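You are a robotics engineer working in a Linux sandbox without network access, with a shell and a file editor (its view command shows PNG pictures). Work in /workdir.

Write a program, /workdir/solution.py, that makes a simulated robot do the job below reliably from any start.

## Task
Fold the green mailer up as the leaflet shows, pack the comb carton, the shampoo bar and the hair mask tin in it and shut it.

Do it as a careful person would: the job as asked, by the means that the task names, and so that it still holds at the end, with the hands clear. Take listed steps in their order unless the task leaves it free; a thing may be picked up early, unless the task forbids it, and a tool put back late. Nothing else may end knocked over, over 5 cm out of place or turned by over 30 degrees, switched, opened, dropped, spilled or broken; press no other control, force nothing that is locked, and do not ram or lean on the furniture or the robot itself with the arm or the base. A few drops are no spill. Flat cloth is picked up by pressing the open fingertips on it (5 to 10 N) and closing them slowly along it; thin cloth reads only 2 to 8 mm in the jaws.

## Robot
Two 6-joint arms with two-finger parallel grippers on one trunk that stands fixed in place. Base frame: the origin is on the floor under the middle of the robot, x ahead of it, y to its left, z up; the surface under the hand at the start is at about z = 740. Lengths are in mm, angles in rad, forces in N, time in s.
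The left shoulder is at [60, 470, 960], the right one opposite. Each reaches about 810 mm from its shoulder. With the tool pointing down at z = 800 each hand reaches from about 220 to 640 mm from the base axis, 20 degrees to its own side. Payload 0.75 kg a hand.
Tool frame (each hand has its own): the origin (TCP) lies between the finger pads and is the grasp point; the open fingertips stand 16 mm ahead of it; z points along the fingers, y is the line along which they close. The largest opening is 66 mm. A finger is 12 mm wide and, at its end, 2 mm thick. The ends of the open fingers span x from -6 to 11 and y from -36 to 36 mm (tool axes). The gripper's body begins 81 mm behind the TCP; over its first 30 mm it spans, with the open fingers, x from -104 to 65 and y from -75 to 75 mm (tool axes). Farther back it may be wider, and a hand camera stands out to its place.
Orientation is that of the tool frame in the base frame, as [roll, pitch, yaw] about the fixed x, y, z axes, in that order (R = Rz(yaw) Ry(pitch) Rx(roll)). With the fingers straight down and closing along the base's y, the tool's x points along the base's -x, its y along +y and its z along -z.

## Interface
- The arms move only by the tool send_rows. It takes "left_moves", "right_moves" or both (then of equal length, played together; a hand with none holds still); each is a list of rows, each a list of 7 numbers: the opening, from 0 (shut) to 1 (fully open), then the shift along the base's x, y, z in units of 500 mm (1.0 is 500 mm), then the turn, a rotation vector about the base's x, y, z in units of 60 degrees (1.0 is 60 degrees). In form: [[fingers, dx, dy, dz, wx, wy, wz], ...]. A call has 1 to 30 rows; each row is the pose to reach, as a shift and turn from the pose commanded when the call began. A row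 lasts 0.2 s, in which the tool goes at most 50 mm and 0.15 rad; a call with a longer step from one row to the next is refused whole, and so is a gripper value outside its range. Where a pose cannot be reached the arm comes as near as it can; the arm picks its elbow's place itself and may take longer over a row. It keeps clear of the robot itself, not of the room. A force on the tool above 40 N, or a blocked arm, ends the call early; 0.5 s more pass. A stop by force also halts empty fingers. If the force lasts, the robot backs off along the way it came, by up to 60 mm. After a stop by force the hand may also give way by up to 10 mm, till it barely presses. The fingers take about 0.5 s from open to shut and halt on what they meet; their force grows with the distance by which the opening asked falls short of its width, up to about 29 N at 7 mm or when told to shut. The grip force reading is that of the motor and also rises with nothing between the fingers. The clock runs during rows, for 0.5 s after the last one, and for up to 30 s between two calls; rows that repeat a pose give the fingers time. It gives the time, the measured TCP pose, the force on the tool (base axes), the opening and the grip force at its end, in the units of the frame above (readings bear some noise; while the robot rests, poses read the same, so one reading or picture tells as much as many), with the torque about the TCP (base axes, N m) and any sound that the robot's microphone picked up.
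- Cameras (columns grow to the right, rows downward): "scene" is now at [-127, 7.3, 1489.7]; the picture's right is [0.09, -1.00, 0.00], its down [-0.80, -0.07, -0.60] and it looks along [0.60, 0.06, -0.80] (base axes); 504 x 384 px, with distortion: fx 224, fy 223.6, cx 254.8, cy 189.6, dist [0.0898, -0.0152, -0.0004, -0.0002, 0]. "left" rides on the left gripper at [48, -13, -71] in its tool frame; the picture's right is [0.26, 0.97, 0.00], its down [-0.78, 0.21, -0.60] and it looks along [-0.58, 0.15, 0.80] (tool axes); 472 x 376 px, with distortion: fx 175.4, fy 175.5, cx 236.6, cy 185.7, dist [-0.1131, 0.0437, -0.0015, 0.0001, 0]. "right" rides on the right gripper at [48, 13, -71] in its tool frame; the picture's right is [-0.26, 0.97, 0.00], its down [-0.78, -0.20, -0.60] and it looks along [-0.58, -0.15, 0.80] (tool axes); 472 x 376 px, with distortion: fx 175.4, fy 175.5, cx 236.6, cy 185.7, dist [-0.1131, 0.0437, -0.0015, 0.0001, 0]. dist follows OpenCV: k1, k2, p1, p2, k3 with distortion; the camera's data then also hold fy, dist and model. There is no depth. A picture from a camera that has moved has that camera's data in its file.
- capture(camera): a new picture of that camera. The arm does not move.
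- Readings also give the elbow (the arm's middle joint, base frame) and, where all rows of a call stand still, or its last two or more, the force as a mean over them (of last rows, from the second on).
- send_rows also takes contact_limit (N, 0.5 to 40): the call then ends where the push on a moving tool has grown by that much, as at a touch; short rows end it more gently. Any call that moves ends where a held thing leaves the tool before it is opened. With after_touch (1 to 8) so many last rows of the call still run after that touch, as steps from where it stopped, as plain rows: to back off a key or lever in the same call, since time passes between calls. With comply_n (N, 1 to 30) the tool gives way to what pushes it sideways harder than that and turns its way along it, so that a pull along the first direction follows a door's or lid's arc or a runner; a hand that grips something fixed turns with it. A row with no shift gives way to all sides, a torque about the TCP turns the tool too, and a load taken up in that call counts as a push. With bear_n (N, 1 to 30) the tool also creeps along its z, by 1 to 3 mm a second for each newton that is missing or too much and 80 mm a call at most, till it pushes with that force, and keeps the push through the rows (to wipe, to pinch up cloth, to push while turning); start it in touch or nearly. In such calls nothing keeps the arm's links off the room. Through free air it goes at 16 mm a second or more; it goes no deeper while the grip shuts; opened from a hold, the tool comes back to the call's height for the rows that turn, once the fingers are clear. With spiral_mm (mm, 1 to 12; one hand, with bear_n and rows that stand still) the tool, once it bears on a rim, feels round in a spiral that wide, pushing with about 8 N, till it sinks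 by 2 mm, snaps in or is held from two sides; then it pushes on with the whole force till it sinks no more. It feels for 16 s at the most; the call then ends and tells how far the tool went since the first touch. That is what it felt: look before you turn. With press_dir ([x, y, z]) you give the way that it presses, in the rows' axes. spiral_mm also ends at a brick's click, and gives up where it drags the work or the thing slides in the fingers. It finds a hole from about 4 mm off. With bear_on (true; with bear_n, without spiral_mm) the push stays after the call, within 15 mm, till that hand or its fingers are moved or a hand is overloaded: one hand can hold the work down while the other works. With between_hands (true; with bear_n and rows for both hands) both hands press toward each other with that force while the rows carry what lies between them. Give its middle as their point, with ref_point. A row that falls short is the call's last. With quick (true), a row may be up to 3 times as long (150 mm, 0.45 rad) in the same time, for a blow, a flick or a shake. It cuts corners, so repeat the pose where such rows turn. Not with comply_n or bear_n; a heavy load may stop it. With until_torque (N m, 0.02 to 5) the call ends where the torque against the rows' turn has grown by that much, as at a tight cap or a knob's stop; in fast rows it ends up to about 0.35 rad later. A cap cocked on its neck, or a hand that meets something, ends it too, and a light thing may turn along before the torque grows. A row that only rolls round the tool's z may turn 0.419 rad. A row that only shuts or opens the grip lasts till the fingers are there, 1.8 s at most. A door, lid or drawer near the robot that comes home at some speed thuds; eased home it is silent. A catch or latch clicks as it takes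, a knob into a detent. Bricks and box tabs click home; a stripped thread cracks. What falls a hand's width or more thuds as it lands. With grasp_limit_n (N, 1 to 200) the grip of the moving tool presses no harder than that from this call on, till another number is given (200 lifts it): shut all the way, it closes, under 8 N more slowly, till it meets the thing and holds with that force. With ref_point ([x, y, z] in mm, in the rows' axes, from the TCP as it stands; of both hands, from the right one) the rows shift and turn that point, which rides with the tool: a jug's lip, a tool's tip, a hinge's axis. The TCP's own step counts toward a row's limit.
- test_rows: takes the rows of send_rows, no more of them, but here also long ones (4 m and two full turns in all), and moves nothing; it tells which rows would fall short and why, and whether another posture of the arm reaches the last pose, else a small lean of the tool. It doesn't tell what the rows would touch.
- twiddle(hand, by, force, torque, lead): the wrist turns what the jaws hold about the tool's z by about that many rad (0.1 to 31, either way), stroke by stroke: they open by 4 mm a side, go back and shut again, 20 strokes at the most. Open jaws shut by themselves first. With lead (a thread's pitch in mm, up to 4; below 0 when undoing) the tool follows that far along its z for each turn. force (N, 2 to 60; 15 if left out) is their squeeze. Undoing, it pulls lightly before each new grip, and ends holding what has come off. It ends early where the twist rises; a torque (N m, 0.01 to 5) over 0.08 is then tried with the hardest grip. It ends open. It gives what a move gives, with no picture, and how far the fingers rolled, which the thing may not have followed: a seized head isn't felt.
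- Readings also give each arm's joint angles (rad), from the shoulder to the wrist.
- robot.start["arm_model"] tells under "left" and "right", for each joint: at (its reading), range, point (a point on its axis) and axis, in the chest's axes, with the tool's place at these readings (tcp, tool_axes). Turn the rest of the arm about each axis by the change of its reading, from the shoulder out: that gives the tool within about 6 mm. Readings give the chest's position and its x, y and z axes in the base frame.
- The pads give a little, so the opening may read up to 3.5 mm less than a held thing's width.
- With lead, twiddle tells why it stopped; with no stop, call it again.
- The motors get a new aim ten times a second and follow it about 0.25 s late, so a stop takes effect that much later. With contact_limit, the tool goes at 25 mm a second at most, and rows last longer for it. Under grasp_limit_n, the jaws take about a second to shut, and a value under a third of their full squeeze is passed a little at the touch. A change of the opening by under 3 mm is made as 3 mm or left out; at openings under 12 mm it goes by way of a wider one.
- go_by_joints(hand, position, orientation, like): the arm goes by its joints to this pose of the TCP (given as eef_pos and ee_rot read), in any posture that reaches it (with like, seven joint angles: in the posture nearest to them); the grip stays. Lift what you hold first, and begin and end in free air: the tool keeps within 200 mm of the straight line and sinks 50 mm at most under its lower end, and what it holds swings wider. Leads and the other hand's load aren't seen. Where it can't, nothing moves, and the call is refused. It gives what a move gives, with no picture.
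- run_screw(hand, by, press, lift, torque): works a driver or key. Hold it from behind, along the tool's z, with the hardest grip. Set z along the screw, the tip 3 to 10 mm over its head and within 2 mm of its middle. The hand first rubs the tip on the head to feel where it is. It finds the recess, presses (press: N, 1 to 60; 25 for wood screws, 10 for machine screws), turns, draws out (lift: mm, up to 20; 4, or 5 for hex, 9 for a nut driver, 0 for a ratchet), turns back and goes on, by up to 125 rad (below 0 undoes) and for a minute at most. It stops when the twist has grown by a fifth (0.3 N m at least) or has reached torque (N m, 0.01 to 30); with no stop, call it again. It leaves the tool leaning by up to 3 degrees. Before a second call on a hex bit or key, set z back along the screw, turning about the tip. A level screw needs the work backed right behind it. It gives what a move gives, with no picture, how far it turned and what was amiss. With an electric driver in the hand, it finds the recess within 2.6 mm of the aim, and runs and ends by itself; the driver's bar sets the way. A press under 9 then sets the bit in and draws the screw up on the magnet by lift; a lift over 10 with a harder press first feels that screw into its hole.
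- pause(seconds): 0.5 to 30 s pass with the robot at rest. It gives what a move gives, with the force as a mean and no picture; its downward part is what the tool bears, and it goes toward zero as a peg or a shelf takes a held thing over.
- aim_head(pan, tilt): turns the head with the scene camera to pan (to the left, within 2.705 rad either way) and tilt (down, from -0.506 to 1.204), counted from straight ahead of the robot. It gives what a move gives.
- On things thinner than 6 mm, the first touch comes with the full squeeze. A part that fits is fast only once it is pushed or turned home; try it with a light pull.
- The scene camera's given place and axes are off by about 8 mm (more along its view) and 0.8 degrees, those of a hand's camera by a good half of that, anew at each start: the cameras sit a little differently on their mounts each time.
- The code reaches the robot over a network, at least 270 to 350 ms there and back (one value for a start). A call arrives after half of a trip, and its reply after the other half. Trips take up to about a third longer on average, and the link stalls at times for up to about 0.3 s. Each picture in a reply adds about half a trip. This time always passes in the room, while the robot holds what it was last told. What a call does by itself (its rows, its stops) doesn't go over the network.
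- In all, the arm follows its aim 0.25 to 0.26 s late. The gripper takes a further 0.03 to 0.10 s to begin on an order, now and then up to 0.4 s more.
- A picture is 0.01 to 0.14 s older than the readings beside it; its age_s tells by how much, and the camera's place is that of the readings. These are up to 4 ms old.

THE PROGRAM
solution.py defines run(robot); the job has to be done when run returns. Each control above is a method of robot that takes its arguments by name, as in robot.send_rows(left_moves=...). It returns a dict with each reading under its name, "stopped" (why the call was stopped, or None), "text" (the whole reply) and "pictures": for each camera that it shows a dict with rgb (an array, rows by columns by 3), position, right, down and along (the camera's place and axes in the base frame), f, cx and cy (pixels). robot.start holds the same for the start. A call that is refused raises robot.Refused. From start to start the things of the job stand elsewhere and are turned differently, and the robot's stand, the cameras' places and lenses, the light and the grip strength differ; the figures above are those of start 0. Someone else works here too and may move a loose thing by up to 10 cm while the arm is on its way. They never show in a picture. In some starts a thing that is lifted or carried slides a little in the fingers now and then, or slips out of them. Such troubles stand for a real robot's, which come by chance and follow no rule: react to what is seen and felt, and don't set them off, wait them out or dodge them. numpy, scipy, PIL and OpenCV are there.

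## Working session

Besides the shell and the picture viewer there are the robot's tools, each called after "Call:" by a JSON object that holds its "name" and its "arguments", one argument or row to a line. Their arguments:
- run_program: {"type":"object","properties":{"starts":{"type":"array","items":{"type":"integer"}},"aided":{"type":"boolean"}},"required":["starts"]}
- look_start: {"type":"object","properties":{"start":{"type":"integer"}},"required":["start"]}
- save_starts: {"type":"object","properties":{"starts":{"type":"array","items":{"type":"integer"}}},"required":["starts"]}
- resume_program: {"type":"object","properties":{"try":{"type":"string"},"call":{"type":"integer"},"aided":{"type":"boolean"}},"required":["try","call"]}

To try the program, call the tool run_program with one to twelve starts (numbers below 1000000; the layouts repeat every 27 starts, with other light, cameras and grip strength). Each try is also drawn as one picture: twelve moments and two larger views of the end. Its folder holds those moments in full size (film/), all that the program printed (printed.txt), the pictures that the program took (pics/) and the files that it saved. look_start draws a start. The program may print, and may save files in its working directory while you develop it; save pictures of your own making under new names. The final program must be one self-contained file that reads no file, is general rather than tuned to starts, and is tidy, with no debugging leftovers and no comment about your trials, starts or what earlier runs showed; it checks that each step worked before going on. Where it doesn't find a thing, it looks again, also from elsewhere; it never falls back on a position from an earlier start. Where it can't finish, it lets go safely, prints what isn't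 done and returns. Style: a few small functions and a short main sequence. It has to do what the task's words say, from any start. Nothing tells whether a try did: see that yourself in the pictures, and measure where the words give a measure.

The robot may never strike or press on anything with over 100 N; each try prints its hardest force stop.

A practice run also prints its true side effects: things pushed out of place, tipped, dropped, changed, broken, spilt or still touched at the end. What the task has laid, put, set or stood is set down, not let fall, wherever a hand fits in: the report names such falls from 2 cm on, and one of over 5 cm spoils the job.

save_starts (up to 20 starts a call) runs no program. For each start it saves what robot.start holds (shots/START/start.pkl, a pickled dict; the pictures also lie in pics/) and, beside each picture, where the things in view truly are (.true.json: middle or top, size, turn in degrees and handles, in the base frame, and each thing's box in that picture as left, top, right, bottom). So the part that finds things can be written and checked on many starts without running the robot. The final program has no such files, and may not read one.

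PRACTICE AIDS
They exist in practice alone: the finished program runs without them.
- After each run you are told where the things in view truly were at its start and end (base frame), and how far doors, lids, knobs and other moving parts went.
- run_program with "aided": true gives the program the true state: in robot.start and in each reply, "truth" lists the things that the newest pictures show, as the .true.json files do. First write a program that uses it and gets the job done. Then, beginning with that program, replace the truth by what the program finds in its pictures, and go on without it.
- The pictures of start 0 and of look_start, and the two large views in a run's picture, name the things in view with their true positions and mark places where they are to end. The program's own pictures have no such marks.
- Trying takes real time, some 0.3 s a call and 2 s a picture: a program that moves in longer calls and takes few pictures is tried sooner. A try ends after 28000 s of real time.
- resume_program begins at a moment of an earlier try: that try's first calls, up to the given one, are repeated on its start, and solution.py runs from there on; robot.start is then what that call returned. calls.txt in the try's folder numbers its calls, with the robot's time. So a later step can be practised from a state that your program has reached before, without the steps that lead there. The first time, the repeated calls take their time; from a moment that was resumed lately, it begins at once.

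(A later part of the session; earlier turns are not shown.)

Call:
{"name": "run_program", "arguments": {
  "starts": [346,347,348,349,350,351,352,353,354,367]
}}

```text
start 346: the program ran to its end; ended at 927 s after 300 calls; force stops 0; side effects: none; picture: runs/138_start346/film.png
truly, at the start (base frame, mm): green mailer middle [311.0, -141.0, 741.0], turned -66.0 degrees; comb carton middle [583.0, 125.0, 748.0], turned 166.0 degrees; green mailer inside top [315.0, -139.0, 743.0], turned -66.0 degrees; shampoo bar middle [318.0, 187.0, 750.0], turned -94.0 degrees; hair mask tin middle [464.0, 178.0, 749.0], turned 67.0 degrees; green mailer left lid wing middle [440.0, 34.0, 741.0], turned to 0.0 degrees (shut 90.0, open 0.0); green mailer left back ear middle [350.0, 3.0, 741.0], turned to 0.0 degrees (shut 90.0, open 0.0); green mailer back wall middle [398.0, -103.0, 741.0], turned to -0.0 degrees (shut 90.0, open 0.0); green mailer left inner wall middle [229.0, 48.0, 741.0], turned to 0.0 degrees (shut 90.0, open 0.0); green mailer left wall top middle [244.0, 13.0, 741.0], turned to 0.0 degrees (shut 90.0, open 0.0); green mailer left outer wall middle [260.0, -23.0, 741.0], turned to -0.0 degrees (shut 90.0, open 0.0); green mailer front wall middle [225.0, -179.0, 741.0], turned to 0.0 degrees (shut 90.0, open 0.0); green mailer right back ear middle [443.0, -210.0, 741.0], turned to 0.0 degrees (shut 90.0, open 0.0); green mailer right outer wall middle [363.0, -259.0, 741.0], turned to -0.0 degrees (shut 90.0, open 0.0); green mailer lid middle [483.0, -66.0, 741.0], turned to -0.0 degrees (shut 90.0, open 0.0); green mailer left front ear middle [179.0, -72.0, 741.0], turned to -0.0 degrees (shut 90.0, open 0.0)
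truly, at the end (base frame, mm): green mailer right wall top middle [409.0, -107.0, 813.0], turned to 89.6 degrees (shut 90.0, open 0.0); green mailer right outer wall middle [410.0, -110.0, 777.0], turned to 89.6 degrees (shut 90.0, open 0.0); green mailer right inner wall middle [409.0, -103.0, 778.0], turned to 89.8 degrees (shut 90.0, open 0.0); green mailer left wall top middle [404.0, 73.0, 812.0], turned to 93.8 degrees (shut 90.0, open 0.0); green mailer left outer wall middle [404.0, 77.0, 777.0], turned to 89.6 degrees (shut 90.0, open 0.0); green mailer left inner wall middle [404.0, 69.0, 777.0], turned to 85.6 degrees (shut 90.0, open 0.0); green mailer lid middle [407.0, -17.0, 810.0], turned to 91.2 degrees (shut 90.0, open 0.0); green mailer front wall middle [347.0, -19.0, 777.0], turned to 89.3 degrees (shut 90.0, open 0.0)
truly, parts that move: green mailer left lid wing turns from 90 (shut) to 0 (open) degrees: 0 at the start, 0 to 172 on the way, 98.7 at the end; green mailer left back ear turns from 90 (shut) to 0 (open) degrees: 0 at the start, 0 to 107.5 on the way, 89.5 at the end; green mailer back wall turns from 90 (shut) to 0 (open) degrees: -0 at the start, -0.5 to 92.3 on the way, 91.1 at the end; green mailer left inner wall turns from 90 (shut) to 0 (open) degrees: 0 at the start, 0 to 106.9 on the way, 85.6 at the end; green mailer left wall top turns from 90 (shut) to 0 (open) degrees: 0 at the start, 0 to 98.3 on the way, 93.8 at the end; green mailer left outer wall turns from 90 (shut) to 0 (open) degrees: -0 at the start, -0 to 90.3 on the way, 89.6 at the end; green mailer front wall turns from 90 (shut) to 0 (open) degrees: 0 at the start, 0 to 159.3 on the way, 89.3 at the end; green mailer right back ear turns from 90 (shut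) to 0 (open) degrees: 0 at the start, 0 to 162.5 on the way, 89.5 at the end
The mailer is folded, packed and shut.

start 347: the program ran to its end; ended at 966 s after 319 calls; force stops 0; side effects: none; picture: runs/138_start347/film.png
truly, at the start (base frame, mm): green mailer middle [327.0, -110.0, 741.0], turned -129.0 degrees; comb carton middle [572.0, 154.0, 748.0], turned -85.0 degrees; green mailer inside top [330.0, -113.0, 743.0], turned -129.0 degrees; shampoo bar middle [420.0, 163.0, 750.0], turned 152.0 degrees; hair mask tin middle [317.0, 179.0, 749.0], turned -165.0 degrees; green mailer back wall middle [400.0, -170.0, 741.0], turned to -0.0 degrees (shut 90.0, open 0.0); green mailer front wall middle [254.0, -51.0, 741.0], turned to 0.0 degrees (shut 90.0, open 0.0); green mailer right outer wall middle [245.0, -210.0, 741.0], turned to -0.0 degrees (shut 90.0, open 0.0); green mailer left front ear middle [328.0, 39.0, 741.0], turned to -0.0 degrees (shut 90.0, open 0.0); green mailer right back ear middle [325.0, -259.0, 741.0], turned to 0.0 degrees (shut 90.0, open 0.0); green mailer left outer wall middle [408.0, -10.0, 741.0], turned to -0.0 degrees (shut 90.0, open 0.0); green mailer right front ear middle [181.0, -142.0, 741.0], turned to -0.0 degrees (shut 90.0, open 0.0); green mailer left back ear middle [472.0, -79.0, 741.0], turned to 0.0 degrees (shut 90.0, open 0.0); green mailer right wall top middle [220.0, -240.0, 741.0], turned to 0.0 degrees (shut 90.0, open 0.0); green mailer lid middle [472.0, -229.0, 741.0], turned to -0.0 degrees (shut 90.0, open 0.0); green mailer left inner wall middle [457.0, 49.0, 741.0], turned to 0.0 degrees (shut 90.0, open 0.0)
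truly, at the end (base frame, mm): green mailer right wall top middle [417.0, -108.0, 813.0], turned to 90.3 degrees (shut 90.0, open 0.0); green mailer right outer wall middle [417.0, -112.0, 777.0], turned to 89.6 degrees (shut 90.0, open 0.0); green mailer left wall top middle [412.0, 72.0, 812.0], turned to 92.1 degrees (shut 90.0, open 0.0); green mailer right inner wall middle [417.0, -105.0, 778.0], turned to 89.1 degrees (shut 90.0, open 0.0); green mailer left outer wall middle [412.0, 75.0, 777.0], turned to 89.6 degrees (shut 90.0, open 0.0); green mailer lid middle [415.0, -18.0, 810.0], turned to 91.2 degrees (shut 90.0, open 0.0); green mailer front wall middle [355.0, -20.0, 777.0], turned to 89.3 degrees (shut 90.0, open 0.0)
truly, parts that move: green mailer back wall turns from 90 (shut) to 0 (open) degrees: -0 at the start, -0 to 92.4 on the way, 91.1 at the end; green mailer front wall turns from 90 (shut) to 0 (open) degrees: 0 at the start, 0 to 158.8 on the way, 89.3 at the end; green mailer right outer wall turns from 90 (shut) to 0 (open) degrees: -0 at the start, -0 to 90.3 on the way, 89.6 at the end; green mailer left front ear turns from 90 (shut) to 0 (open) degrees: -0 at the start, -69.3 to 126.8 on the way, 89.5 at the end; green mailer right back ear turns from 90 (shut) to 0 (open) degrees: 0 at the start, 0 to 159.7 on the way, 89.5 at the end; green mailer left outer wall turns from 90 (shut) to 0 (open) degrees: -0 at the start, -0 to 90.3 on the way, 89.6 at the end; green mailer right front ear turns from 90 (shut) to 0 (open) degrees: -0 at the start, -69.3 to 123.5 on the way, 89.5 at the end; green mailer left back ear turns from 90 (shut) to 0 (open) degrees: 0 at the start, 0 to 106.5 on the way, 89.5 at the end
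The mailer is folded, packed and shut.

start 348: the program ran to its end; ended at 945 s after 303 calls; force stops 0; side effects: none; picture: runs/138_start348/film.png
truly, at the start (base frame, mm): green mailer middle [289.0, -205.0, 741.0], turned -112.0 degrees; comb carton middle [524.0, -18.0, 748.0], turned -133.0 degrees; green mailer inside top [292.0, -206.0, 743.0], turned -112.0 degrees; shampoo bar middle [303.0, 149.0, 750.0], turned -119.0 degrees; hair mask tin middle [417.0, 211.0, 749.0], turned 124.0 degrees; green mailer left outer wall middle [338.0, -86.0, 741.0], turned to -0.0 degrees (shut 90.0, open 0.0); green mailer left inner wall middle [368.0, -14.0, 741.0], turned to 0.0 degrees (shut 90.0, open 0.0); green mailer back wall middle [376.0, -241.0, 741.0], turned to -0.0 degrees (shut 90.0, open 0.0); green mailer left back ear middle [419.0, -133.0, 741.0], turned to 0.0 degrees (shut 90.0, open 0.0); green mailer left front ear middle [247.0, -62.0, 741.0], turned to -0.0 degrees (shut 90.0, open 0.0); green mailer left wall top middle [353.0, -50.0, 741.0], turned to 0.0 degrees (shut 90.0, open 0.0); green mailer front wall middle [202.0, -169.0, 741.0], turned to 0.0 degrees (shut 90.0, open 0.0); green mailer right outer wall middle [239.0, -324.0, 741.0], turned to -0.0 degrees (shut 90.0, open 0.0); green mailer lid middle [462.0, -276.0, 741.0], turned to -0.0 degrees (shut 90.0, open 0.0); green mailer left lid wing middle [503.0, -176.0, 741.0], turned to 0.0 degrees (shut 90.0, open 0.0); green mailer right back ear middle [330.0, -348.0, 741.0], turned to 0.0 degrees (shut 90.0, open 0.0)
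truly, at the end (base frame, mm): green mailer right wall top middle [410.0, -106.0, 813.0], turned to 90.1 degrees (shut 90.0, open 0.0); green mailer right outer wall middle [410.0, -109.0, 777.0], turned to 89.6 degrees (shut 90.0, open 0.0); green mailer right inner wall middle [410.0, -102.0, 778.0], turned to 89.4 degrees (shut 90.0, open 0.0); green mailer left wall top middle [405.0, 74.0, 812.0], turned to 92.5 degrees (shut 90.0, open 0.0); green mailer left outer wall middle [405.0, 78.0, 777.0], turned to 89.6 degrees (shut 90.0, open 0.0); green mailer left inner wall middle [405.0, 71.0, 777.0], turned to 87.0 degrees (shut 90.0, open 0.0); green mailer lid middle [408.0, -16.0, 810.0], turned to 91.2 degrees (shut 90.0, open 0.0); green mailer front wall middle [348.0, -18.0, 777.0], turned to 89.3 degrees (shut 90.0, open 0.0)
truly, parts that move: green mailer left outer wall turns from 90 (shut) to 0 (open) degrees: -0 at the start, -0 to 90.3 on the way, 89.6 at the end; green mailer left inner wall turns from 90 (shut) to 0 (open) degrees: 0 at the start, 0 to 109 on the way, 87 at the end; green mailer back wall turns from 90 (shut) to 0 (open) degrees: -0 at the start, -0.3 to 92.3 on the way, 91.1 at the end; green mailer left back ear turns from 90 (shut) to 0 (open) degrees: 0 at the start, 0 to 105.6 on the way, 89.5 at the end; green mailer left front ear turns from 90 (shut) to 0 (open) degrees: -0 at the start, -39.5 to 122.3 on the way, 89.5 at the end; green mailer left wall top turns from 90 (shut) to 0 (open) degrees: 0 at the start, 0 to 97.4 on the way, 92.5 at the end; green mailer front wall turns from 90 (shut) to 0 (open) degrees: 0 at the start, 0 to 150.4 on the way, 89.3 at the end; green mailer right outer wall turns from 90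 (shut) to 0 (open) degrees: -0 at the start, -0.1 to 90.3 on the way, 89.6 at the end
The mailer is folded, packed and shut.

start 349: the program ran to its end; ended at 967 s after 309 calls; force stops 0; side effects: none; picture: runs/138_start349/film.png
truly, at the start (base frame, mm): green mailer middle [377.0, -151.0, 741.0], turned -114.0 degrees; comb carton middle [520.0, 200.0, 748.0], turned 15.0 degrees; green mailer inside top [381.0, -152.0, 743.0], turned -114.0 degrees; shampoo bar middle [487.0, 109.0, 750.0], turned 158.0 degrees; hair mask tin middle [364.0, 149.0, 749.0], turned 63.0 degrees; green mailer front wall middle [291.0, -113.0, 741.0], turned to 0.0 degrees (shut 90.0, open 0.0); green mailer right front ear middle [245.0, -220.0, 741.0], turned to -0.0 degrees (shut 90.0, open 0.0); green mailer left front ear middle [339.0, -7.0, 741.0], turned to -0.0 degrees (shut 90.0, open 0.0); green mailer right outer wall middle [325.0, -269.0, 741.0], turned to -0.0 degrees (shut 90.0, open 0.0); green mailer left outer wall middle [429.0, -32.0, 741.0], turned to -0.0 degrees (shut 90.0, open 0.0); green mailer back wall middle [464.0, -189.0, 741.0], turned to -0.0 degrees (shut 90.0, open 0.0); green mailer right wall top middle [310.0, -304.0, 741.0], turned to 0.0 degrees (shut 90.0, open 0.0); green mailer left wall top middle [445.0, 3.0, 741.0], turned to 0.0 degrees (shut 90.0, open 0.0); green mailer right back ear middle [416.0, -295.0, 741.0], turned to 0.0 degrees (shut 90.0, open 0.0); green mailer left back ear middle [509.0, -81.0, 741.0], turned to 0.0 degrees (shut 90.0, open 0.0); green mailer right inner wall middle [294.0, -339.0, 741.0], turned to 0.0 degrees (shut 90.0, open 0.0)
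truly, at the end (base frame, mm): green mailer right wall top middle [416.0, -105.0, 813.0], turned to 90.1 degrees (shut 90.0, open 0.0); green mailer right outer wall middle [416.0, -108.0, 777.0], turned to 89.6 degrees (shut 90.0, open 0.0); green mailer right inner wall middle [416.0, -101.0, 778.0], turned to 89.3 degrees (shut 90.0, open 0.0); green mailer left wall top middle [409.0, 75.0, 812.0], turned to 94.8 degrees (shut 90.0, open 0.0); green mailer left outer wall middle [409.0, 79.0, 777.0], turned to 89.7 degrees (shut 90.0, open 0.0); green mailer left inner wall middle [409.0, 72.0, 777.0], turned to 85.2 degrees (shut 90.0, open 0.0); green mailer lid middle [413.0, -15.0, 810.0], turned to 91.2 degrees (shut 90.0, open 0.0); green mailer front wall middle [353.0, -17.0, 777.0], turned to 89.3 degrees (shut 90.0, open 0.0); green mailer back wall middle [471.0, -13.0, 777.0], turned to 91.1 degrees (shut 90.0, open 0.0)
truly, parts that move: green mailer front wall turns from 90 (shut) to 0 (open) degrees: 0 at the start, -0.1 to 159 on the way, 89.3 at the end; green mailer right front ear turns from 90 (shut) to 0 (open) degrees: -0 at the start, -70 to 123.4 on the way, 89.5 at the end; green mailer left front ear turns from 90 (shut) to 0 (open) degrees: -0 at the start, -70 to 127.1 on the way, 89.5 at the end; green mailer right outer wall turns from 90 (shut) to 0 (open) degrees: -0 at the start, -0.1 to 90.3 on the way, 89.6 at the end; green mailer left outer wall turns from 90 (shut) to 0 (open) degrees: -0 at the start, -0 to 90.3 on the way, 89.7 at the end; green mailer back wall turns from 90 (shut) to 0 (open) degrees: -0 at the start, -0.3 to 92.3 on the way, 91.1 at the end; green mailer right wall top turns from 90 (shut) to 0 (open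) degrees: 0 at the start, 0 to 99.6 on the way, 90.1 at the end; green mailer left wall top turns from 90 (shut) to 0 (open) degrees: 0 at the start, 0 to 98.4 on the way, 94.8 at the end
The mailer is folded, packed and shut.

start 350: the program ran to its end; ended at 166 s after 66 calls; force stops 0; side effects: order bar on the floor; order bar was dropped, not set down; shampoo bar was let fall 73 cm into its place; picture: runs/138_start350/film.png
truly, at the start (base frame, mm): green mailer middle [363.0, -148.0, 741.0], turned -111.0 degrees; comb carton middle [565.0, 137.0, 748.0], turned 129.0 degrees; green mailer inside top [367.0, -150.0, 743.0], turned -111.0 degrees; shampoo bar middle [353.0, 166.0, 750.0], turned -88.0 degrees; hair mask tin middle [454.0, 182.0, 749.0], turned 131.0 degrees; green mailer left front ear middle [319.0, -6.0, 741.0], turned to -0.0 degrees (shut 90.0, open 0.0); green mailer left inner wall middle [438.0, 44.0, 741.0], turned to 0.0 degrees (shut 90.0, open 0.0); green mailer front wall middle [275.0, -114.0, 741.0], turned to 0.0 degrees (shut 90.0, open 0.0); green mailer left wall top middle [424.0, 8.0, 741.0], turned to 0.0 degrees (shut 90.0, open 0.0); green mailer left outer wall middle [410.0, -28.0, 741.0], turned to -0.0 degrees (shut 90.0, open 0.0); green mailer right front ear middle [234.0, -223.0, 741.0], turned to -0.0 degrees (shut 90.0, open 0.0); green mailer back wall middle [451.0, -183.0, 741.0], turned to -0.0 degrees (shut 90.0, open 0.0); green mailer right outer wall middle [316.0, -268.0, 741.0], turned to -0.0 degrees (shut 90.0, open 0.0); green mailer right wall top middle [302.0, -305.0, 741.0], turned to 0.0 degrees (shut 90.0, open 0.0); green mailer left back ear middle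 [492.0, -74.0, 741.0], turned to 0.0 degrees (shut 90.0, open 0.0); green mailer right back ear middle [407.0, -291.0, 741.0], turned to 0.0 degrees (shut 90.0, open 0.0)
truly, at the end (base frame, mm): green mailer middle [363.0, -148.0, 741.0], turned -111.0 degrees; comb carton middle [565.0, 137.0, 748.0], turned 129.0 degrees; green mailer inside top [367.0, -150.0, 743.0], turned -111.0 degrees; shampoo bar middle [204.0, 245.0, 24.0], turned -165.0 degrees; hair mask tin middle [454.0, 182.0, 749.0], turned 131.0 degrees; green mailer right inner wall middle [288.0, -340.0, 741.0], turned to 0.0 degrees (shut 90.0, open 0.0); green mailer right wall top middle [302.0, -305.0, 741.0], turned to 0.0 degrees (shut 90.0, open 0.0); green mailer right outer wall middle [316.0, -268.0, 741.0], turned to -0.0 degrees (shut 90.0, open 0.0); green mailer right back ear middle [407.0, -291.0, 741.0], turned to 0.0 degrees (shut 90.0, open 0.0); green mailer right front ear middle [234.0, -223.0, 741.0], turned to -0.0 degrees (shut 90.0, open 0.0); green mailer right lid wing middle [498.0, -318.0, 741.0], turned to 0.0 degrees (shut 90.0, open 0.0); green mailer back wall middle [451.0, -183.0, 741.0], turned to -0.0 degrees (shut 90.0, open 0.0); green mailer front wall middle [275.0, -114.0, 741.0], turned to 0.0 degrees (shut 90.0, open 0.0); green mailer lid middle [537.0, -217.0, 741.0], turned to -0.0 degrees (shut 90.0, open 0.0); green mailer tuck flap middle [621.0, -249.0, 741.0], turned to -0.0 degrees (shut 90.0, open 0.0); green mailer left back ear middle [492.0, -74.0, 741.0], turned to 0.0 degrees (shut 90.0, open 0.0)
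truly, parts that move: green mailer left front ear turns from 90 (shut) to 0 (open) degrees: -0 at the start, -0 to -0 on the way, -0 at the end; green mailer left inner wall turns from 90 (shut) to 0 (open) degrees: 0 at the start, 0 to 0 on the way, 0 at the end; green mailer front wall turns from 90 (shut) to 0 (open) degrees: 0 at the start, 0 to 0 on the way, 0 at the end; green mailer left wall top turns from 90 (shut) to 0 (open) degrees: 0 at the start, 0 to 0 on the way, 0 at the end; green mailer left outer wall turns from 90 (shut) to 0 (open) degrees: -0 at the start, -0 to -0 on the way, -0 at the end; green mailer right front ear turns from 90 (shut) to 0 (open) degrees: -0 at the start, -0 to -0 on the way, -0 at the end; green mailer back wall turns from 90 (shut) to 0 (open) degrees: -0 at the start, -0 to -0 on the way, -0 at the end; green mailer right outer wall turns from 90 (shut) to 0 (open) degrees: -0 at the start, -0 to -0 on the way, -0 at the end
Stopped: the shampoo bar was not found. Not done: setting the goods aside, raising the front and back walls, folding the left side, folding the right side, packing the goods, shutting the lid.

start 351: the program ran to its end; ended at 1004 s after 324 calls; force stops 0; side effects: none; picture: runs/138_start351/film.png
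truly, at the start (base frame, mm): green mailer middle [324.0, -135.0, 741.0], turned -124.0 degrees; comb carton middle [554.0, 147.0, 748.0], turned 94.0 degrees; green mailer inside top [327.0, -138.0, 743.0], turned -124.0 degrees; shampoo bar middle [281.0, 210.0, 750.0], turned -85.0 degrees; hair mask tin middle [388.0, 188.0, 749.0], turned 57.0 degrees; green mailer front wall middle [246.0, -82.0, 741.0], turned to 0.0 degrees (shut 90.0, open 0.0); green mailer back wall middle [402.0, -189.0, 741.0], turned to -0.0 degrees (shut 90.0, open 0.0); green mailer left outer wall middle [397.0, -29.0, 741.0], turned to -0.0 degrees (shut 90.0, open 0.0); green mailer left front ear middle [313.0, 13.0, 741.0], turned to -0.0 degrees (shut 90.0, open 0.0); green mailer left back ear middle [466.0, -92.0, 741.0], turned to 0.0 degrees (shut 90.0, open 0.0); green mailer right outer wall middle [251.0, -242.0, 741.0], turned to -0.0 degrees (shut 90.0, open 0.0); green mailer left wall top middle [419.0, 3.0, 741.0], turned to 0.0 degrees (shut 90.0, open 0.0); green mailer right front ear middle [181.0, -179.0, 741.0], turned to -0.0 degrees (shut 90.0, open 0.0); green mailer right back ear middle [335.0, -284.0, 741.0], turned to 0.0 degrees (shut 90.0, open 0.0); green mailer right wall top middle [229.0, -274.0, 741.0], turned to 0.0 degrees (shut 90.0, open 0.0); green mailer left inner wall middle [440.0, 35.0, 741.0], turned to 0.0 degrees (shut 90.0, open 0.0)
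truly, at the end (base frame, mm): green mailer right wall top middle [420.0, -104.0, 813.0], turned to 88.1 degrees (shut 90.0, open 0.0); green mailer left wall top middle [411.0, 76.0, 812.0], turned to 94.2 degrees (shut 90.0, open 0.0); green mailer right outer wall middle [420.0, -107.0, 777.0], turned to 89.6 degrees (shut 90.0, open 0.0); green mailer right inner wall middle [420.0, -100.0, 778.0], turned to 91.3 degrees (shut 90.0, open 0.0); green mailer left outer wall middle [411.0, 80.0, 777.0], turned to 89.6 degrees (shut 90.0, open 0.0); green mailer left inner wall middle [411.0, 73.0, 777.0], turned to 85.2 degrees (shut 90.0, open 0.0); green mailer lid middle [416.0, -14.0, 810.0], turned to 91.2 degrees (shut 90.0, open 0.0); green mailer front wall middle [356.0, -17.0, 777.0], turned to 89.3 degrees (shut 90.0, open 0.0)
truly, parts that move: green mailer front wall turns from 90 (shut) to 0 (open) degrees: 0 at the start, 0 to 159.8 on the way, 89.3 at the end; green mailer back wall turns from 90 (shut) to 0 (open) degrees: -0 at the start, -0.3 to 92.3 on the way, 91.1 at the end; green mailer left outer wall turns from 90 (shut) to 0 (open) degrees: -0 at the start, -0 to 90.3 on the way, 89.6 at the end; green mailer left front ear turns from 90 (shut) to 0 (open) degrees: -0 at the start, -72.7 to 131.8 on the way, 89.5 at the end; green mailer left back ear turns from 90 (shut) to 0 (open) degrees: 0 at the start, 0 to 105.7 on the way, 89.5 at the end; green mailer right outer wall turns from 90 (shut) to 0 (open) degrees: -0 at the start, -0 to 90.3 on the way, 89.6 at the end; green mailer left wall top turns from 90 (shut) to 0 (open) degrees: 0 at the start, 0 to 96.5 on the way, 94.2 at the end; green mailer right front ear turns from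 90 (shut) to 0 (open) degrees: -0 at the start, -72.7 to 123.8 on the way, 89.5 at the end
The mailer is folded, packed and shut.

start 352: the program ran to its end; ended at 924 s after 299 calls; force stops 0; side effects: none; picture: runs/138_start352/film.png
truly, at the start (base frame, mm): green mailer middle [344.0, -107.0, 741.0], turned -99.0 degrees; comb carton middle [554.0, 131.0, 748.0], turned 8.0 degrees; green mailer inside top [348.0, -108.0, 743.0], turned -99.0 degrees; shampoo bar middle [320.0, 217.0, 750.0], turned -120.0 degrees; hair mask tin middle [486.0, 238.0, 749.0], turned -101.0 degrees; green mailer front wall middle [251.0, -93.0, 741.0], turned to 0.0 degrees (shut 90.0, open 0.0); green mailer back wall middle [438.0, -122.0, 741.0], turned to -0.0 degrees (shut 90.0, open 0.0); green mailer left outer wall middle [364.0, 20.0, 741.0], turned to -0.0 degrees (shut 90.0, open 0.0); green mailer left front ear middle [270.0, 22.0, 741.0], turned to -0.0 degrees (shut 90.0, open 0.0); green mailer left back ear middle [454.0, -7.0, 741.0], turned to 0.0 degrees (shut 90.0, open 0.0); green mailer left wall top middle [370.0, 58.0, 741.0], turned to 0.0 degrees (shut 90.0, open 0.0); green mailer right outer wall middle [324.0, -235.0, 741.0], turned to -0.0 degrees (shut 90.0, open 0.0); green mailer right front ear middle [234.0, -208.0, 741.0], turned to -0.0 degrees (shut 90.0, open 0.0); green mailer right back ear middle [418.0, -237.0, 741.0], turned to 0.0 degrees (shut 90.0, open 0.0); green mailer left inner wall middle [376.0, 96.0, 741.0], turned to 0.0 degrees (shut 90.0, open 0.0); green mailer lid middle [529.0, -136.0, 741.0], turned to -0.0 degrees (shut 90.0, open 0.0)
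truly, at the end (base frame, mm): green mailer right wall top middle [414.0, -105.0, 812.0], turned to 91.2 degrees (shut 90.0, open 0.0); green mailer right outer wall middle [414.0, -108.0, 777.0], turned to 89.6 degrees (shut 90.0, open 0.0); green mailer right inner wall middle [414.0, -101.0, 777.0], turned to 88.2 degrees (shut 90.0, open 0.0); green mailer left wall top middle [411.0, 75.0, 812.0], turned to 94.1 degrees (shut 90.0, open 0.0); green mailer left outer wall middle [411.0, 79.0, 777.0], turned to 89.6 degrees (shut 90.0, open 0.0); green mailer left inner wall middle [412.0, 72.0, 777.0], turned to 85.4 degrees (shut 90.0, open 0.0); green mailer lid middle [413.0, -15.0, 810.0], turned to 91.2 degrees (shut 90.0, open 0.0); green mailer front wall middle [353.0, -16.0, 777.0], turned to 89.3 degrees (shut 90.0, open 0.0)
truly, parts that move: green mailer front wall turns from 90 (shut) to 0 (open) degrees: 0 at the start, 0 to 157.1 on the way, 89.3 at the end; green mailer back wall turns from 90 (shut) to 0 (open) degrees: -0 at the start, -0.7 to 92.4 on the way, 91.1 at the end; green mailer left outer wall turns from 90 (shut) to 0 (open) degrees: -0 at the start, -0 to 90.3 on the way, 89.6 at the end; green mailer left front ear turns from 90 (shut) to 0 (open) degrees: -0 at the start, -62.8 to 122.1 on the way, 89.5 at the end; green mailer left back ear turns from 90 (shut) to 0 (open) degrees: 0 at the start, 0 to 106.6 on the way, 89.5 at the end; green mailer left wall top turns from 90 (shut) to 0 (open) degrees: 0 at the start, 0 to 98.8 on the way, 94.1 at the end; green mailer right outer wall turns from 90 (shut) to 0 (open) degrees: -0 at the start, -0 to 90.4 on the way, 89.6 at the end; green mailer right front ear turns from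 90 (shut) to 0 (open) degrees: -0 at the start, -62.8 to 123 on the way, 89.5 at the end
The mailer is folded, packed and shut.

start 353: the program ran to its end; ended at 984 s after 321 calls; force stops 0; side effects: none; picture: runs/138_start353/film.png
truly, at the start (base frame, mm): green mailer middle [317.0, -164.0, 741.0], turned -97.0 degrees; comb carton middle [531.0, 133.0, 748.0], turned -119.0 degrees; green mailer inside top [321.0, -165.0, 743.0], turned -97.0 degrees; shampoo bar middle [322.0, 144.0, 750.0], turned -71.0 degrees; hair mask tin middle [403.0, 164.0, 749.0], turned -87.0 degrees; green mailer left inner wall middle [341.0, 40.0, 741.0], turned to 0.0 degrees (shut 90.0, open 0.0); green mailer left wall top middle [336.0, 2.0, 741.0], turned to 0.0 degrees (shut 90.0, open 0.0); green mailer left outer wall middle [332.0, -36.0, 741.0], turned to -0.0 degrees (shut 90.0, open 0.0); green mailer left back ear middle [423.0, -60.0, 741.0], turned to 0.0 degrees (shut 90.0, open 0.0); green mailer back wall middle [411.0, -176.0, 741.0], turned to -0.0 degrees (shut 90.0, open 0.0); green mailer front wall middle [223.0, -153.0, 741.0], turned to 0.0 degrees (shut 90.0, open 0.0); green mailer left front ear middle [238.0, -38.0, 741.0], turned to -0.0 degrees (shut 90.0, open 0.0); green mailer right outer wall middle [302.0, -292.0, 741.0], turned to -0.0 degrees (shut 90.0, open 0.0); green mailer right back ear middle [396.0, -291.0, 741.0], turned to 0.0 degrees (shut 90.0, open 0.0); green mailer right front ear middle [211.0, -269.0, 741.0], turned to -0.0 degrees (shut 90.0, open 0.0); green mailer right wall top middle [297.0, -331.0, 741.0], turned to 0.0 degrees (shut 90.0, open 0.0)
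truly, at the end (base frame, mm): green mailer right wall top middle [415.0, -110.0, 813.0], turned to 90.2 degrees (shut 90.0, open 0.0); green mailer right outer wall middle [416.0, -114.0, 777.0], turned to 89.6 degrees (shut 90.0, open 0.0); green mailer right inner wall middle [415.0, -106.0, 778.0], turned to 89.2 degrees (shut 90.0, open 0.0); green mailer left wall top middle [409.0, 70.0, 812.0], turned to 94.1 degrees (shut 90.0, open 0.0); green mailer left outer wall middle [409.0, 73.0, 777.0], turned to 89.6 degrees (shut 90.0, open 0.0); green mailer left inner wall middle [409.0, 66.0, 777.0], turned to 85.3 degrees (shut 90.0, open 0.0); green mailer lid middle [413.0, -20.0, 810.0], turned to 91.2 degrees (shut 90.0, open 0.0); green mailer front wall middle [353.0, -22.0, 777.0], turned to 89.3 degrees (shut 90.0, open 0.0)
truly, parts that move: green mailer left inner wall turns from 90 (shut) to 0 (open) degrees: 0 at the start, 0 to 109 on the way, 85.3 at the end; green mailer left wall top turns from 90 (shut) to 0 (open) degrees: 0 at the start, 0 to 98.5 on the way, 94.1 at the end; green mailer left outer wall turns from 90 (shut) to 0 (open) degrees: -0 at the start, -0 to 90.3 on the way, 89.6 at the end; green mailer left back ear turns from 90 (shut) to 0 (open) degrees: 0 at the start, 0 to 106.4 on the way, 89.5 at the end; green mailer back wall turns from 90 (shut) to 0 (open) degrees: -0 at the start, -0.1 to 92.3 on the way, 91.1 at the end; green mailer front wall turns from 90 (shut) to 0 (open) degrees: 0 at the start, 0 to 159.7 on the way, 89.3 at the end; green mailer left front ear turns from 90 (shut) to 0 (open) degrees: -0 at the start, -72.2 to 126.9 on the way, 89.5 at the end; green mailer right outer wall turns from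 90 (shut) to 0 (open) degrees: -0 at the start, -0 to 90.3 on the way, 89.6 at the end
The mailer is folded, packed and shut.

start 354: the program ran to its end; ended at 973 s after 316 calls; force stops 0; side effects: none; picture: runs/138_start354/film.png
truly, at the start (base frame, mm): green mailer middle [343.0, -99.0, 741.0], turned -106.0 degrees; comb carton middle [564.0, 165.0, 748.0], turned 141.0 degrees; green mailer inside top [347.0, -101.0, 743.0], turned -106.0 degrees; shampoo bar middle [303.0, 251.0, 750.0], turned -176.0 degrees; hair mask tin middle [441.0, 270.0, 749.0], turned -106.0 degrees; green mailer left outer wall middle [379.0, 24.0, 741.0], turned to -0.0 degrees (shut 90.0, open 0.0); green mailer front wall middle [253.0, -73.0, 741.0], turned to 0.0 degrees (shut 90.0, open 0.0); green mailer back wall middle [434.0, -126.0, 741.0], turned to -0.0 degrees (shut 90.0, open 0.0); green mailer left front ear middle [286.0, 38.0, 741.0], turned to -0.0 degrees (shut 90.0, open 0.0); green mailer left inner wall middle [401.0, 98.0, 741.0], turned to 0.0 degrees (shut 90.0, open 0.0); green mailer left back ear middle [465.0, -14.0, 741.0], turned to 0.0 degrees (shut 90.0, open 0.0); green mailer left wall top middle [390.0, 62.0, 741.0], turned to 0.0 degrees (shut 90.0, open 0.0); green mailer right outer wall middle [307.0, -223.0, 741.0], turned to -0.0 degrees (shut 90.0, open 0.0); green mailer right front ear middle [221.0, -185.0, 741.0], turned to -0.0 degrees (shut 90.0, open 0.0); green mailer right back ear middle [400.0, -237.0, 741.0], turned to 0.0 degrees (shut 90.0, open 0.0); green mailer lid middle [523.0, -152.0, 741.0], turned to -0.0 degrees (shut 90.0, open 0.0)
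truly, at the end (base frame, mm): green mailer right wall top middle [408.0, -105.0, 813.0], turned to 89.4 degrees (shut 90.0, open 0.0); green mailer right outer wall middle [408.0, -109.0, 777.0], turned to 89.6 degrees (shut 90.0, open 0.0); green mailer left wall top middle [402.0, 75.0, 812.0], turned to 94.1 degrees (shut 90.0, open 0.0); green mailer right inner wall middle [408.0, -102.0, 778.0], turned to 90.0 degrees (shut 90.0, open 0.0); green mailer left outer wall middle [402.0, 78.0, 777.0], turned to 89.6 degrees (shut 90.0, open 0.0); green mailer left inner wall middle [402.0, 71.0, 777.0], turned to 85.4 degrees (shut 90.0, open 0.0); green mailer lid middle [405.0, -15.0, 810.0], turned to 91.2 degrees (shut 90.0, open 0.0); green mailer front wall middle [346.0, -17.0, 777.0], turned to 89.3 degrees (shut 90.0, open 0.0)
truly, parts that move: green mailer left outer wall turns from 90 (shut) to 0 (open) degrees: -0 at the start, -0 to 90.3 on the way, 89.6 at the end; green mailer front wall turns from 90 (shut) to 0 (open) degrees: 0 at the start, 0 to 159.4 on the way, 89.3 at the end; green mailer back wall turns from 90 (shut) to 0 (open) degrees: -0 at the start, -0.5 to 92.4 on the way, 91.1 at the end; green mailer left front ear turns from 90 (shut) to 0 (open) degrees: -0 at the start, -71.3 to 127.2 on the way, 89.5 at the end; green mailer left inner wall turns from 90 (shut) to 0 (open) degrees: 0 at the start, 0 to 109.3 on the way, 85.4 at the end; green mailer left back ear turns from 90 (shut) to 0 (open) degrees: 0 at the start, 0 to 106.5 on the way, 89.5 at the end; green mailer left wall top turns from 90 (shut) to 0 (open) degrees: 0 at the start, 0 to 98.6 on the way, 94.1 at the end; green mailer right outer wall turns from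 90 (shut) to 0 (open) degrees: -0 at the start, -0 to 90.3 on the way, 89.6 at the end
The mailer is folded, packed and shut.

start 367: the program ran to its end; ended at 953 s after 305 calls; force stops 0; side effects: none; picture: runs/138_start367/film.png
truly, at the start (base frame, mm): green mailer middle [312.0, -93.0, 741.0], turned -67.0 degrees; comb carton middle [424.0, 241.0, 748.0], turned -109.0 degrees; green mailer inside top [315.0, -92.0, 743.0], turned -67.0 degrees; shampoo bar middle [603.0, 223.0, 750.0], turned -158.0 degrees; hair mask tin middle [333.0, 206.0, 749.0], turned 160.0 degrees; green mailer back wall middle [399.0, -56.0, 741.0], turned to -0.0 degrees (shut 90.0, open 0.0); green mailer left back ear middle [351.0, 50.0, 741.0], turned to 0.0 degrees (shut 90.0, open 0.0); green mailer left outer wall middle [261.0, 25.0, 741.0], turned to -0.0 degrees (shut 90.0, open 0.0); green mailer right back ear middle [443.0, -163.0, 741.0], turned to 0.0 degrees (shut 90.0, open 0.0); green mailer front wall middle [225.0, -131.0, 741.0], turned to 0.0 degrees (shut 90.0, open 0.0); green mailer lid middle [484.0, -19.0, 741.0], turned to -0.0 degrees (shut 90.0, open 0.0); green mailer right outer wall middle [363.0, -212.0, 741.0], turned to -0.0 degrees (shut 90.0, open 0.0); green mailer left wall top middle [245.0, 61.0, 741.0], turned to 0.0 degrees (shut 90.0, open 0.0); green mailer left lid wing middle [441.0, 81.0, 741.0], turned to 0.0 degrees (shut 90.0, open 0.0); green mailer left front ear middle [180.0, -23.0, 741.0], turned to -0.0 degrees (shut 90.0, open 0.0); green mailer right wall top middle [378.0, -248.0, 741.0], turned to 0.0 degrees (shut 90.0, open 0.0)
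truly, at the end (base frame, mm): green mailer right wall top middle [422.0, -109.0, 812.0], turned to 91.4 degrees (shut 90.0, open 0.0); green mailer right outer wall middle [422.0, -113.0, 777.0], turned to 89.6 degrees (shut 90.0, open 0.0); green mailer left wall top middle [410.0, 71.0, 812.0], turned to 94.3 degrees (shut 90.0, open 0.0); green mailer right inner wall middle [422.0, -105.0, 777.0], turned to 88.1 degrees (shut 90.0, open 0.0); green mailer left outer wall middle [410.0, 74.0, 777.0], turned to 89.6 degrees (shut 90.0, open 0.0); green mailer left inner wall middle [410.0, 67.0, 777.0], turned to 85.1 degrees (shut 90.0, open 0.0); green mailer lid middle [416.0, -19.0, 810.0], turned to 91.2 degrees (shut 90.0, open 0.0); green mailer front wall middle [357.0, -23.0, 777.0], turned to 89.3 degrees (shut 90.0, open 0.0)
truly, parts that move: green mailer back wall turns from 90 (shut) to 0 (open) degrees: -0 at the start, -0.5 to 92.4 on the way, 91.1 at the end; green mailer left back ear turns from 90 (shut) to 0 (open) degrees: 0 at the start, 0 to 102.5 on the way, 89.5 at the end; green mailer left outer wall turns from 90 (shut) to 0 (open) degrees: -0 at the start, -0 to 90.3 on the way, 89.6 at the end; green mailer right back ear turns from 90 (shut) to 0 (open) degrees: 0 at the start, 0 to 162.1 on the way, 89.5 at the end; green mailer front wall turns from 90 (shut) to 0 (open) degrees: 0 at the start, 0 to 151.1 on the way, 89.3 at the end; green mailer lid turns from 90 (shut) to 0 (open) degrees: -0 at the start, -2.8 to 91.2 on the way, 91.2 at the end; green mailer right outer wall turns from 90 (shut) to 0 (open) degrees: -0 at the start, -0 to 90.3 on the way, 89.6 at the end; green mailer left wall top turns from 90 (shut)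 to 0 (open) degrees: 0 at the start, 0 to 98.6 on the way, 94.3 at the end
The mailer is folded, packed and shut.
```

View /workdir/runs/138_start350/film.png

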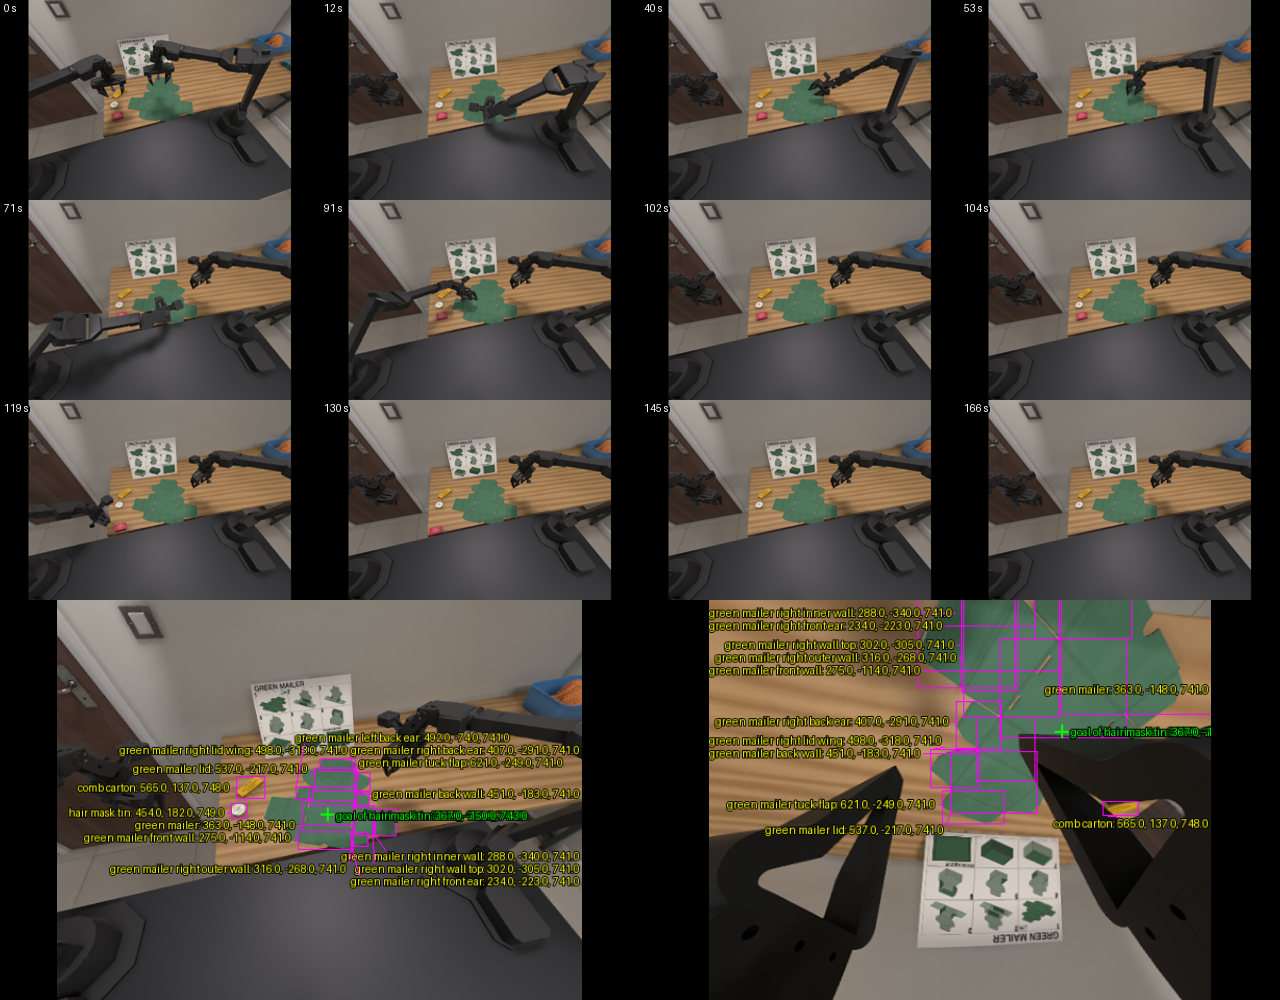

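```bash
cd /workdir && tail -30 runs/138_start350/calls.txt | tr '\n' ';'; echo; ls runs/138_start350/pics | grep png | tail -16 | tr '\n' ' '; echo; sed -n '1,/^def put_in/p' src/h_pack.py
```

```text
37 101.5 s send_rows;38 101.8 s capture;39 103.2 s capture;40 103.7 s capture;41 104.3 s capture;42 104.8 s capture;43 111.5 s send_rows;44 111.8 s capture;45 119.2 s send_rows;46 120.7 s send_rows;47 121.0 s capture;48 128.1 s send_rows;49 129.3 s send_rows;50 129.6 s capture;51 133.3 s send_rows;52 133.7 s capture;53 138.3 s send_rows;54 139.5 s go_by_joints;55 140.6 s go_by_joints;56 142.6 s send_rows;57 143.0 s capture;58 144.6 s send_rows;59 145.0 s capture;60 147.7 s send_rows;61 148.0 s capture;62 153.3 s send_rows;63 153.6 s capture;64 160.7 s send_rows;65 162.2 s send_rows;66 165.7 s send_rows;
044_left.png 047_left.png 050_left.png 053_scene.png 054_scene.png 055_scene.png 056_scene.png 057_scene.png 060_left.png 064_left.png 068_scene.png 070_left.png 076_scene.png 078_scene.png 080_left.png 083_left.png 


# -------------------------------------------------------- moving the goods

HOVER, CARRY = 60, 32
HUB = [(340, 0), (370, -35), (310, -30), (310, 30), (390, 10)]
STORE = [(x, y) for y in (-640, -770) for x in (320, 440, 560)]
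OUTSIDE = np.vstack([HULL] + [[2.5 + x * (5 + 0.28 * d), y * out, 16 - d] for d in (0, 10, 20, 35, 55)
                              for out in (33, 35 + 0.44 * d) for x in (-1, 0, 1) for y in (-1, 1)])


def find(job, name, hand):
    """Looks for a good on the table with the head's camera, then with a hand's from two sides."""
    for camera, roll in (("scene", 0), ("scene", 90), (hand, 0), (hand, 90)):
        if camera == hand or roll:
            middle = job.goods.get(name, flat(430, 150, 0))[:3, 3]
            T = view_pose(job.rig[hand], middle, 330, 10, 0, roll * SIDE[hand])
            job.travel(hand, parked(hand) if T is None or camera != hand else T, OPEN)
        found = find_good(name, *job.shot(camera))
        if found is not None:
            job.goods[name] = found
            return
    raise Failed(f"the {name} was not found")


def clearance(job, T, name):
    """How far the open hand at T stays from the other goods, the robot's stand and the table's far side."""
    points = apply(T, OUTSIDE)
    high = points[points[:, 2] > TABLE + 40]
    gaps = [high[high[:, 2] < 860, 0].min(initial=999) - 195, max(640, T[0, 3] + 90) - high[:, 0].max()]
    for other in job.goods.keys() - {name}:
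        beside = abs(apply(inv(job.goods[other]), points)) - np.multiply(GOODS[other], [0.5, 0.5, 1])
        gaps.append(np.linalg.norm(np.maximum(beside, 0), axis=1).min())
    return min(gaps)


def level_way(arm, start, grip, goal):
    """The tool's path that carries a thing straight and level, turning it the way that the joints allow."""
    a, b = arm.joints(start @ grip), arm.joints(goal @ grip)
    heading = lambda u: (true_tool(arm.name, mix(a, b, u), arm.errors) @ inv(grip))[:3, 0]
    return lambda u: raised(pose(mix(start[:3, 3], goal[:3, 3], u), frame(Z, heading(u))) @ grip, CARRY)


def plan_move(job, hand, name, goals, grips):
    """The best (pose of the good, grip, goal) for moving it in one go; or None."""
    arm = job.rig[hand]

    def cost(T):
        room = min(margin(arm.joints(raised(T, z))) for z in (0, HOVER))
        gap = clearance(job, T, name) if room > 0.05 else 0
        return np.inf if gap < 2 else -60 * min(room, 0.5) - 2 * min(gap, 14)
    sources, plans = [slid(job.goods[name], 0, 0, yaw) for yaw in range(0, 360, 20 if name == TIN else 180)], []
    for lean, shift in grips:
        grip = tip_at([shift, 0, 10], axes(lean, 180, 0), TIP - 5 * Z)
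        ends = [(cost(goal @ grip) + 0.05 * apart(pose(goals[0][:3, 3]), pose(goal[:3, 3])), goal) for goal in goals]
        for source in sources:
            price, roll = cost(source @ grip) + 0.3 * abs(lean) + 0.5 * shift, arm.joints(source @ grip)[5]
            plans += [(price + more + 2 * abs(arm.joints(goal @ grip)[5] - roll), source, grip, goal)
                      for more, goal in ends if price + more < np.inf]
    for _, *plan in sorted(plans, key=lambda plan: plan[0]):
        way = level_way(arm, *plan)
        if min(margin(arm.joints(way(u))) for u in np.linspace(0, 1, 12)) > 0.05:
            return plan
    return None


def holds(job, hand, name):
    job.rig.run()
    return -7 < job.rig[hand].gap - GOODS[name][1] < 5


def grasp(job, hand, name, T):
    """Comes down to T, takes the good gently and lifts it. Tells whether it is held."""
    rig = job.rig
    rig.go({hand: by_joints(rig[hand], raised(T, HOVER))})
    rig.go({hand: raised(T, 25)}, speed=70)
    rig.go({hand: T}, speed=50, rest=1)
    rig.squeeze(hand, 8)
    rig.go({hand: raised(T, CARRY)}, speed=70, rest=2)
    return holds(job, hand, name)


def pick(job, hand, name, goals, grips):
    """Takes a good so that it can be set down at one of the goals. Gives the plan, or None if there is none."""
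    aside = 0
    for _ in range(7):
        plan = plan_move(job, hand, name, goals, grips)
        if plan is None:
            job.park(hand)
            return None
        source, grip, goal = plan
        job.travel(hand, between(raised(source @ grip, HOVER), parked(hand), aside), OPEN)
        seen = find_good(name, *job.shot(hand), source[:2, 3], (140, 140))
        if seen is None:
            find(job, name, hand)
            aside = (aside + 0.1) % 0.3
            continue
        job.goods[name] = seen
        seen = pose(seen[:3, 3], source[:3, :3]) if name == TIN else min(
            (seen, slid(seen, 0, 0, 180)), key=lambda T: apart(T, source))
        if apart(seen, source) < 8 and grasp(job, hand, name, seen @ grip):
            return seen, grip, goal
    raise Failed(f"the {name} could not be picked up")


def set_down(job, hand, name, goal, grip, spare):
    """Tells whether the good was still in the jaws when it got there."""
    job.rig.go({hand: goal @ grip}, speed=50, rest=2)
    held = holds(job, hand, name)
    job.rig.go({}, opening={hand: min(OPEN, GOODS[name][1] + spare)}, rest=3)
    job.rig.run(grasp_limit_n=200)
    return held


def shift(job, hand, name, spots, leans=(0, 12, -12, 25, -25, 35, 45)):
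    """Moves a good to one of some spots on the table. Tells whether this hand can."""
    goals = [pose([*spot, TABLE + 2], rot(Z, yaw)) for spot in spots for yaw in range(0, 360, 20)]
    grips = [(lean, along) for lean in leans for along in (0, 25)[:1 + (name == COMB)]]
    for _ in range(4):
        plan = pick(job, hand, name, goals, grips)
        if plan is None:
            return False
        _, grip, goal = plan
        job.rig.go({hand: level_way(job.rig[hand], *plan)}, speed=150)
        done = holds(job, hand, name) and set_down(job, hand, name, goal, grip, 14)
        job.rig.go({hand: raised(goal @ grip, HOVER)})
        job.park(hand)
        if done:
            job.goods[name] = raised(goal, -2)
            return True
        find(job, name, hand)
    raise Failed(f"the {name} keeps slipping from the fingers")


def draw_near(job, name):
    """Drags a good that cannot be gripped towards the nearer shoulder, with the fingertips on its top."""
    rig, hand = job.rig, LEFT if job.goods[name][1, 3] > 0 else RIGHT

    def touch(good, nearer):
        top = apply(good, GOODS[name][2] * Z)
        away = (top - shoulder(hand)) * [1, 1, 0]
        lean = np.interp(np.linalg.norm(away) - nearer, [560, 700], [15, 44])
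        return tip_at(top - nearer * unit(away), leaning(hand, top, lean))
    job.travel(hand, raised(touch(job.goods[name], 30), HOVER), 16)
    seen = find_good(name, *job.shot(hand), job.goods[name][:2, 3], (20, 20))
    if seen is not None:
        far = np.clip(np.linalg.norm((seen[:3, 3] - shoulder(hand))[:2]) - 565, 40, 100)
        rig.go({hand: raised(touch(seen, 6), 20)})
        rig.go({hand: touch(seen, 6)}, speed=30)
        job.press(hand, 5, 4)
        rig.go({hand: lambda u: touch(seen, 6 + far * u)}, speed=40, rest=2)
        job.back_off(hand, HOVER)
    job.park(hand)
    find(job, name, hand)


def free_of_goods(job, spots, name, distance):
    return [spot for spot in spots if all(np.linalg.norm(job.goods[other][:2, 3] - spot) > distance
                                          for other in job.goods.keys() - {name})]


def store(job, name, spots):
    """Brings a good to one of some spots on the right; the left hand fetches what the right one cannot reach."""
    spots = free_of_goods(job, spots, name, 110)[:2]
    for _ in range(4):
        if shift(job, RIGHT, name, spots, (0, 12, -12, 25, -25)):
            return
        if job.goods[name][1, 3] > -200 and not job.angles:
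            shift(job, LEFT, name, free_of_goods(job, HUB, name, 110))
        if shift(job, RIGHT, name, spots):
            return
        draw_near(job, name)
    raise Failed(f"the {name} cannot be reached")


def set_aside(job):
    """Moves the goods out of the way of the folding, to bare table."""
    for name in GOODS:
        find(job, name, LEFT)
    picture, camera = job.shot("scene")
    wood, patch = colour_mask(picture, "wood"), grid(np.linspace(-70, 70, 8), np.linspace(-70, 70, 8), [TABLE])
    job.bare = [spot for spot in STORE if sample(wood, project(picture, camera, patch + [*spot, 0])).mean() > 0.9]
    for name in sorted(GOODS, key=lambda name: np.linalg.norm(job.goods[name][:2, 3] - [370, -40])):
        store(job, name, job.bare)


def put_in(job, name, height, plan):
```

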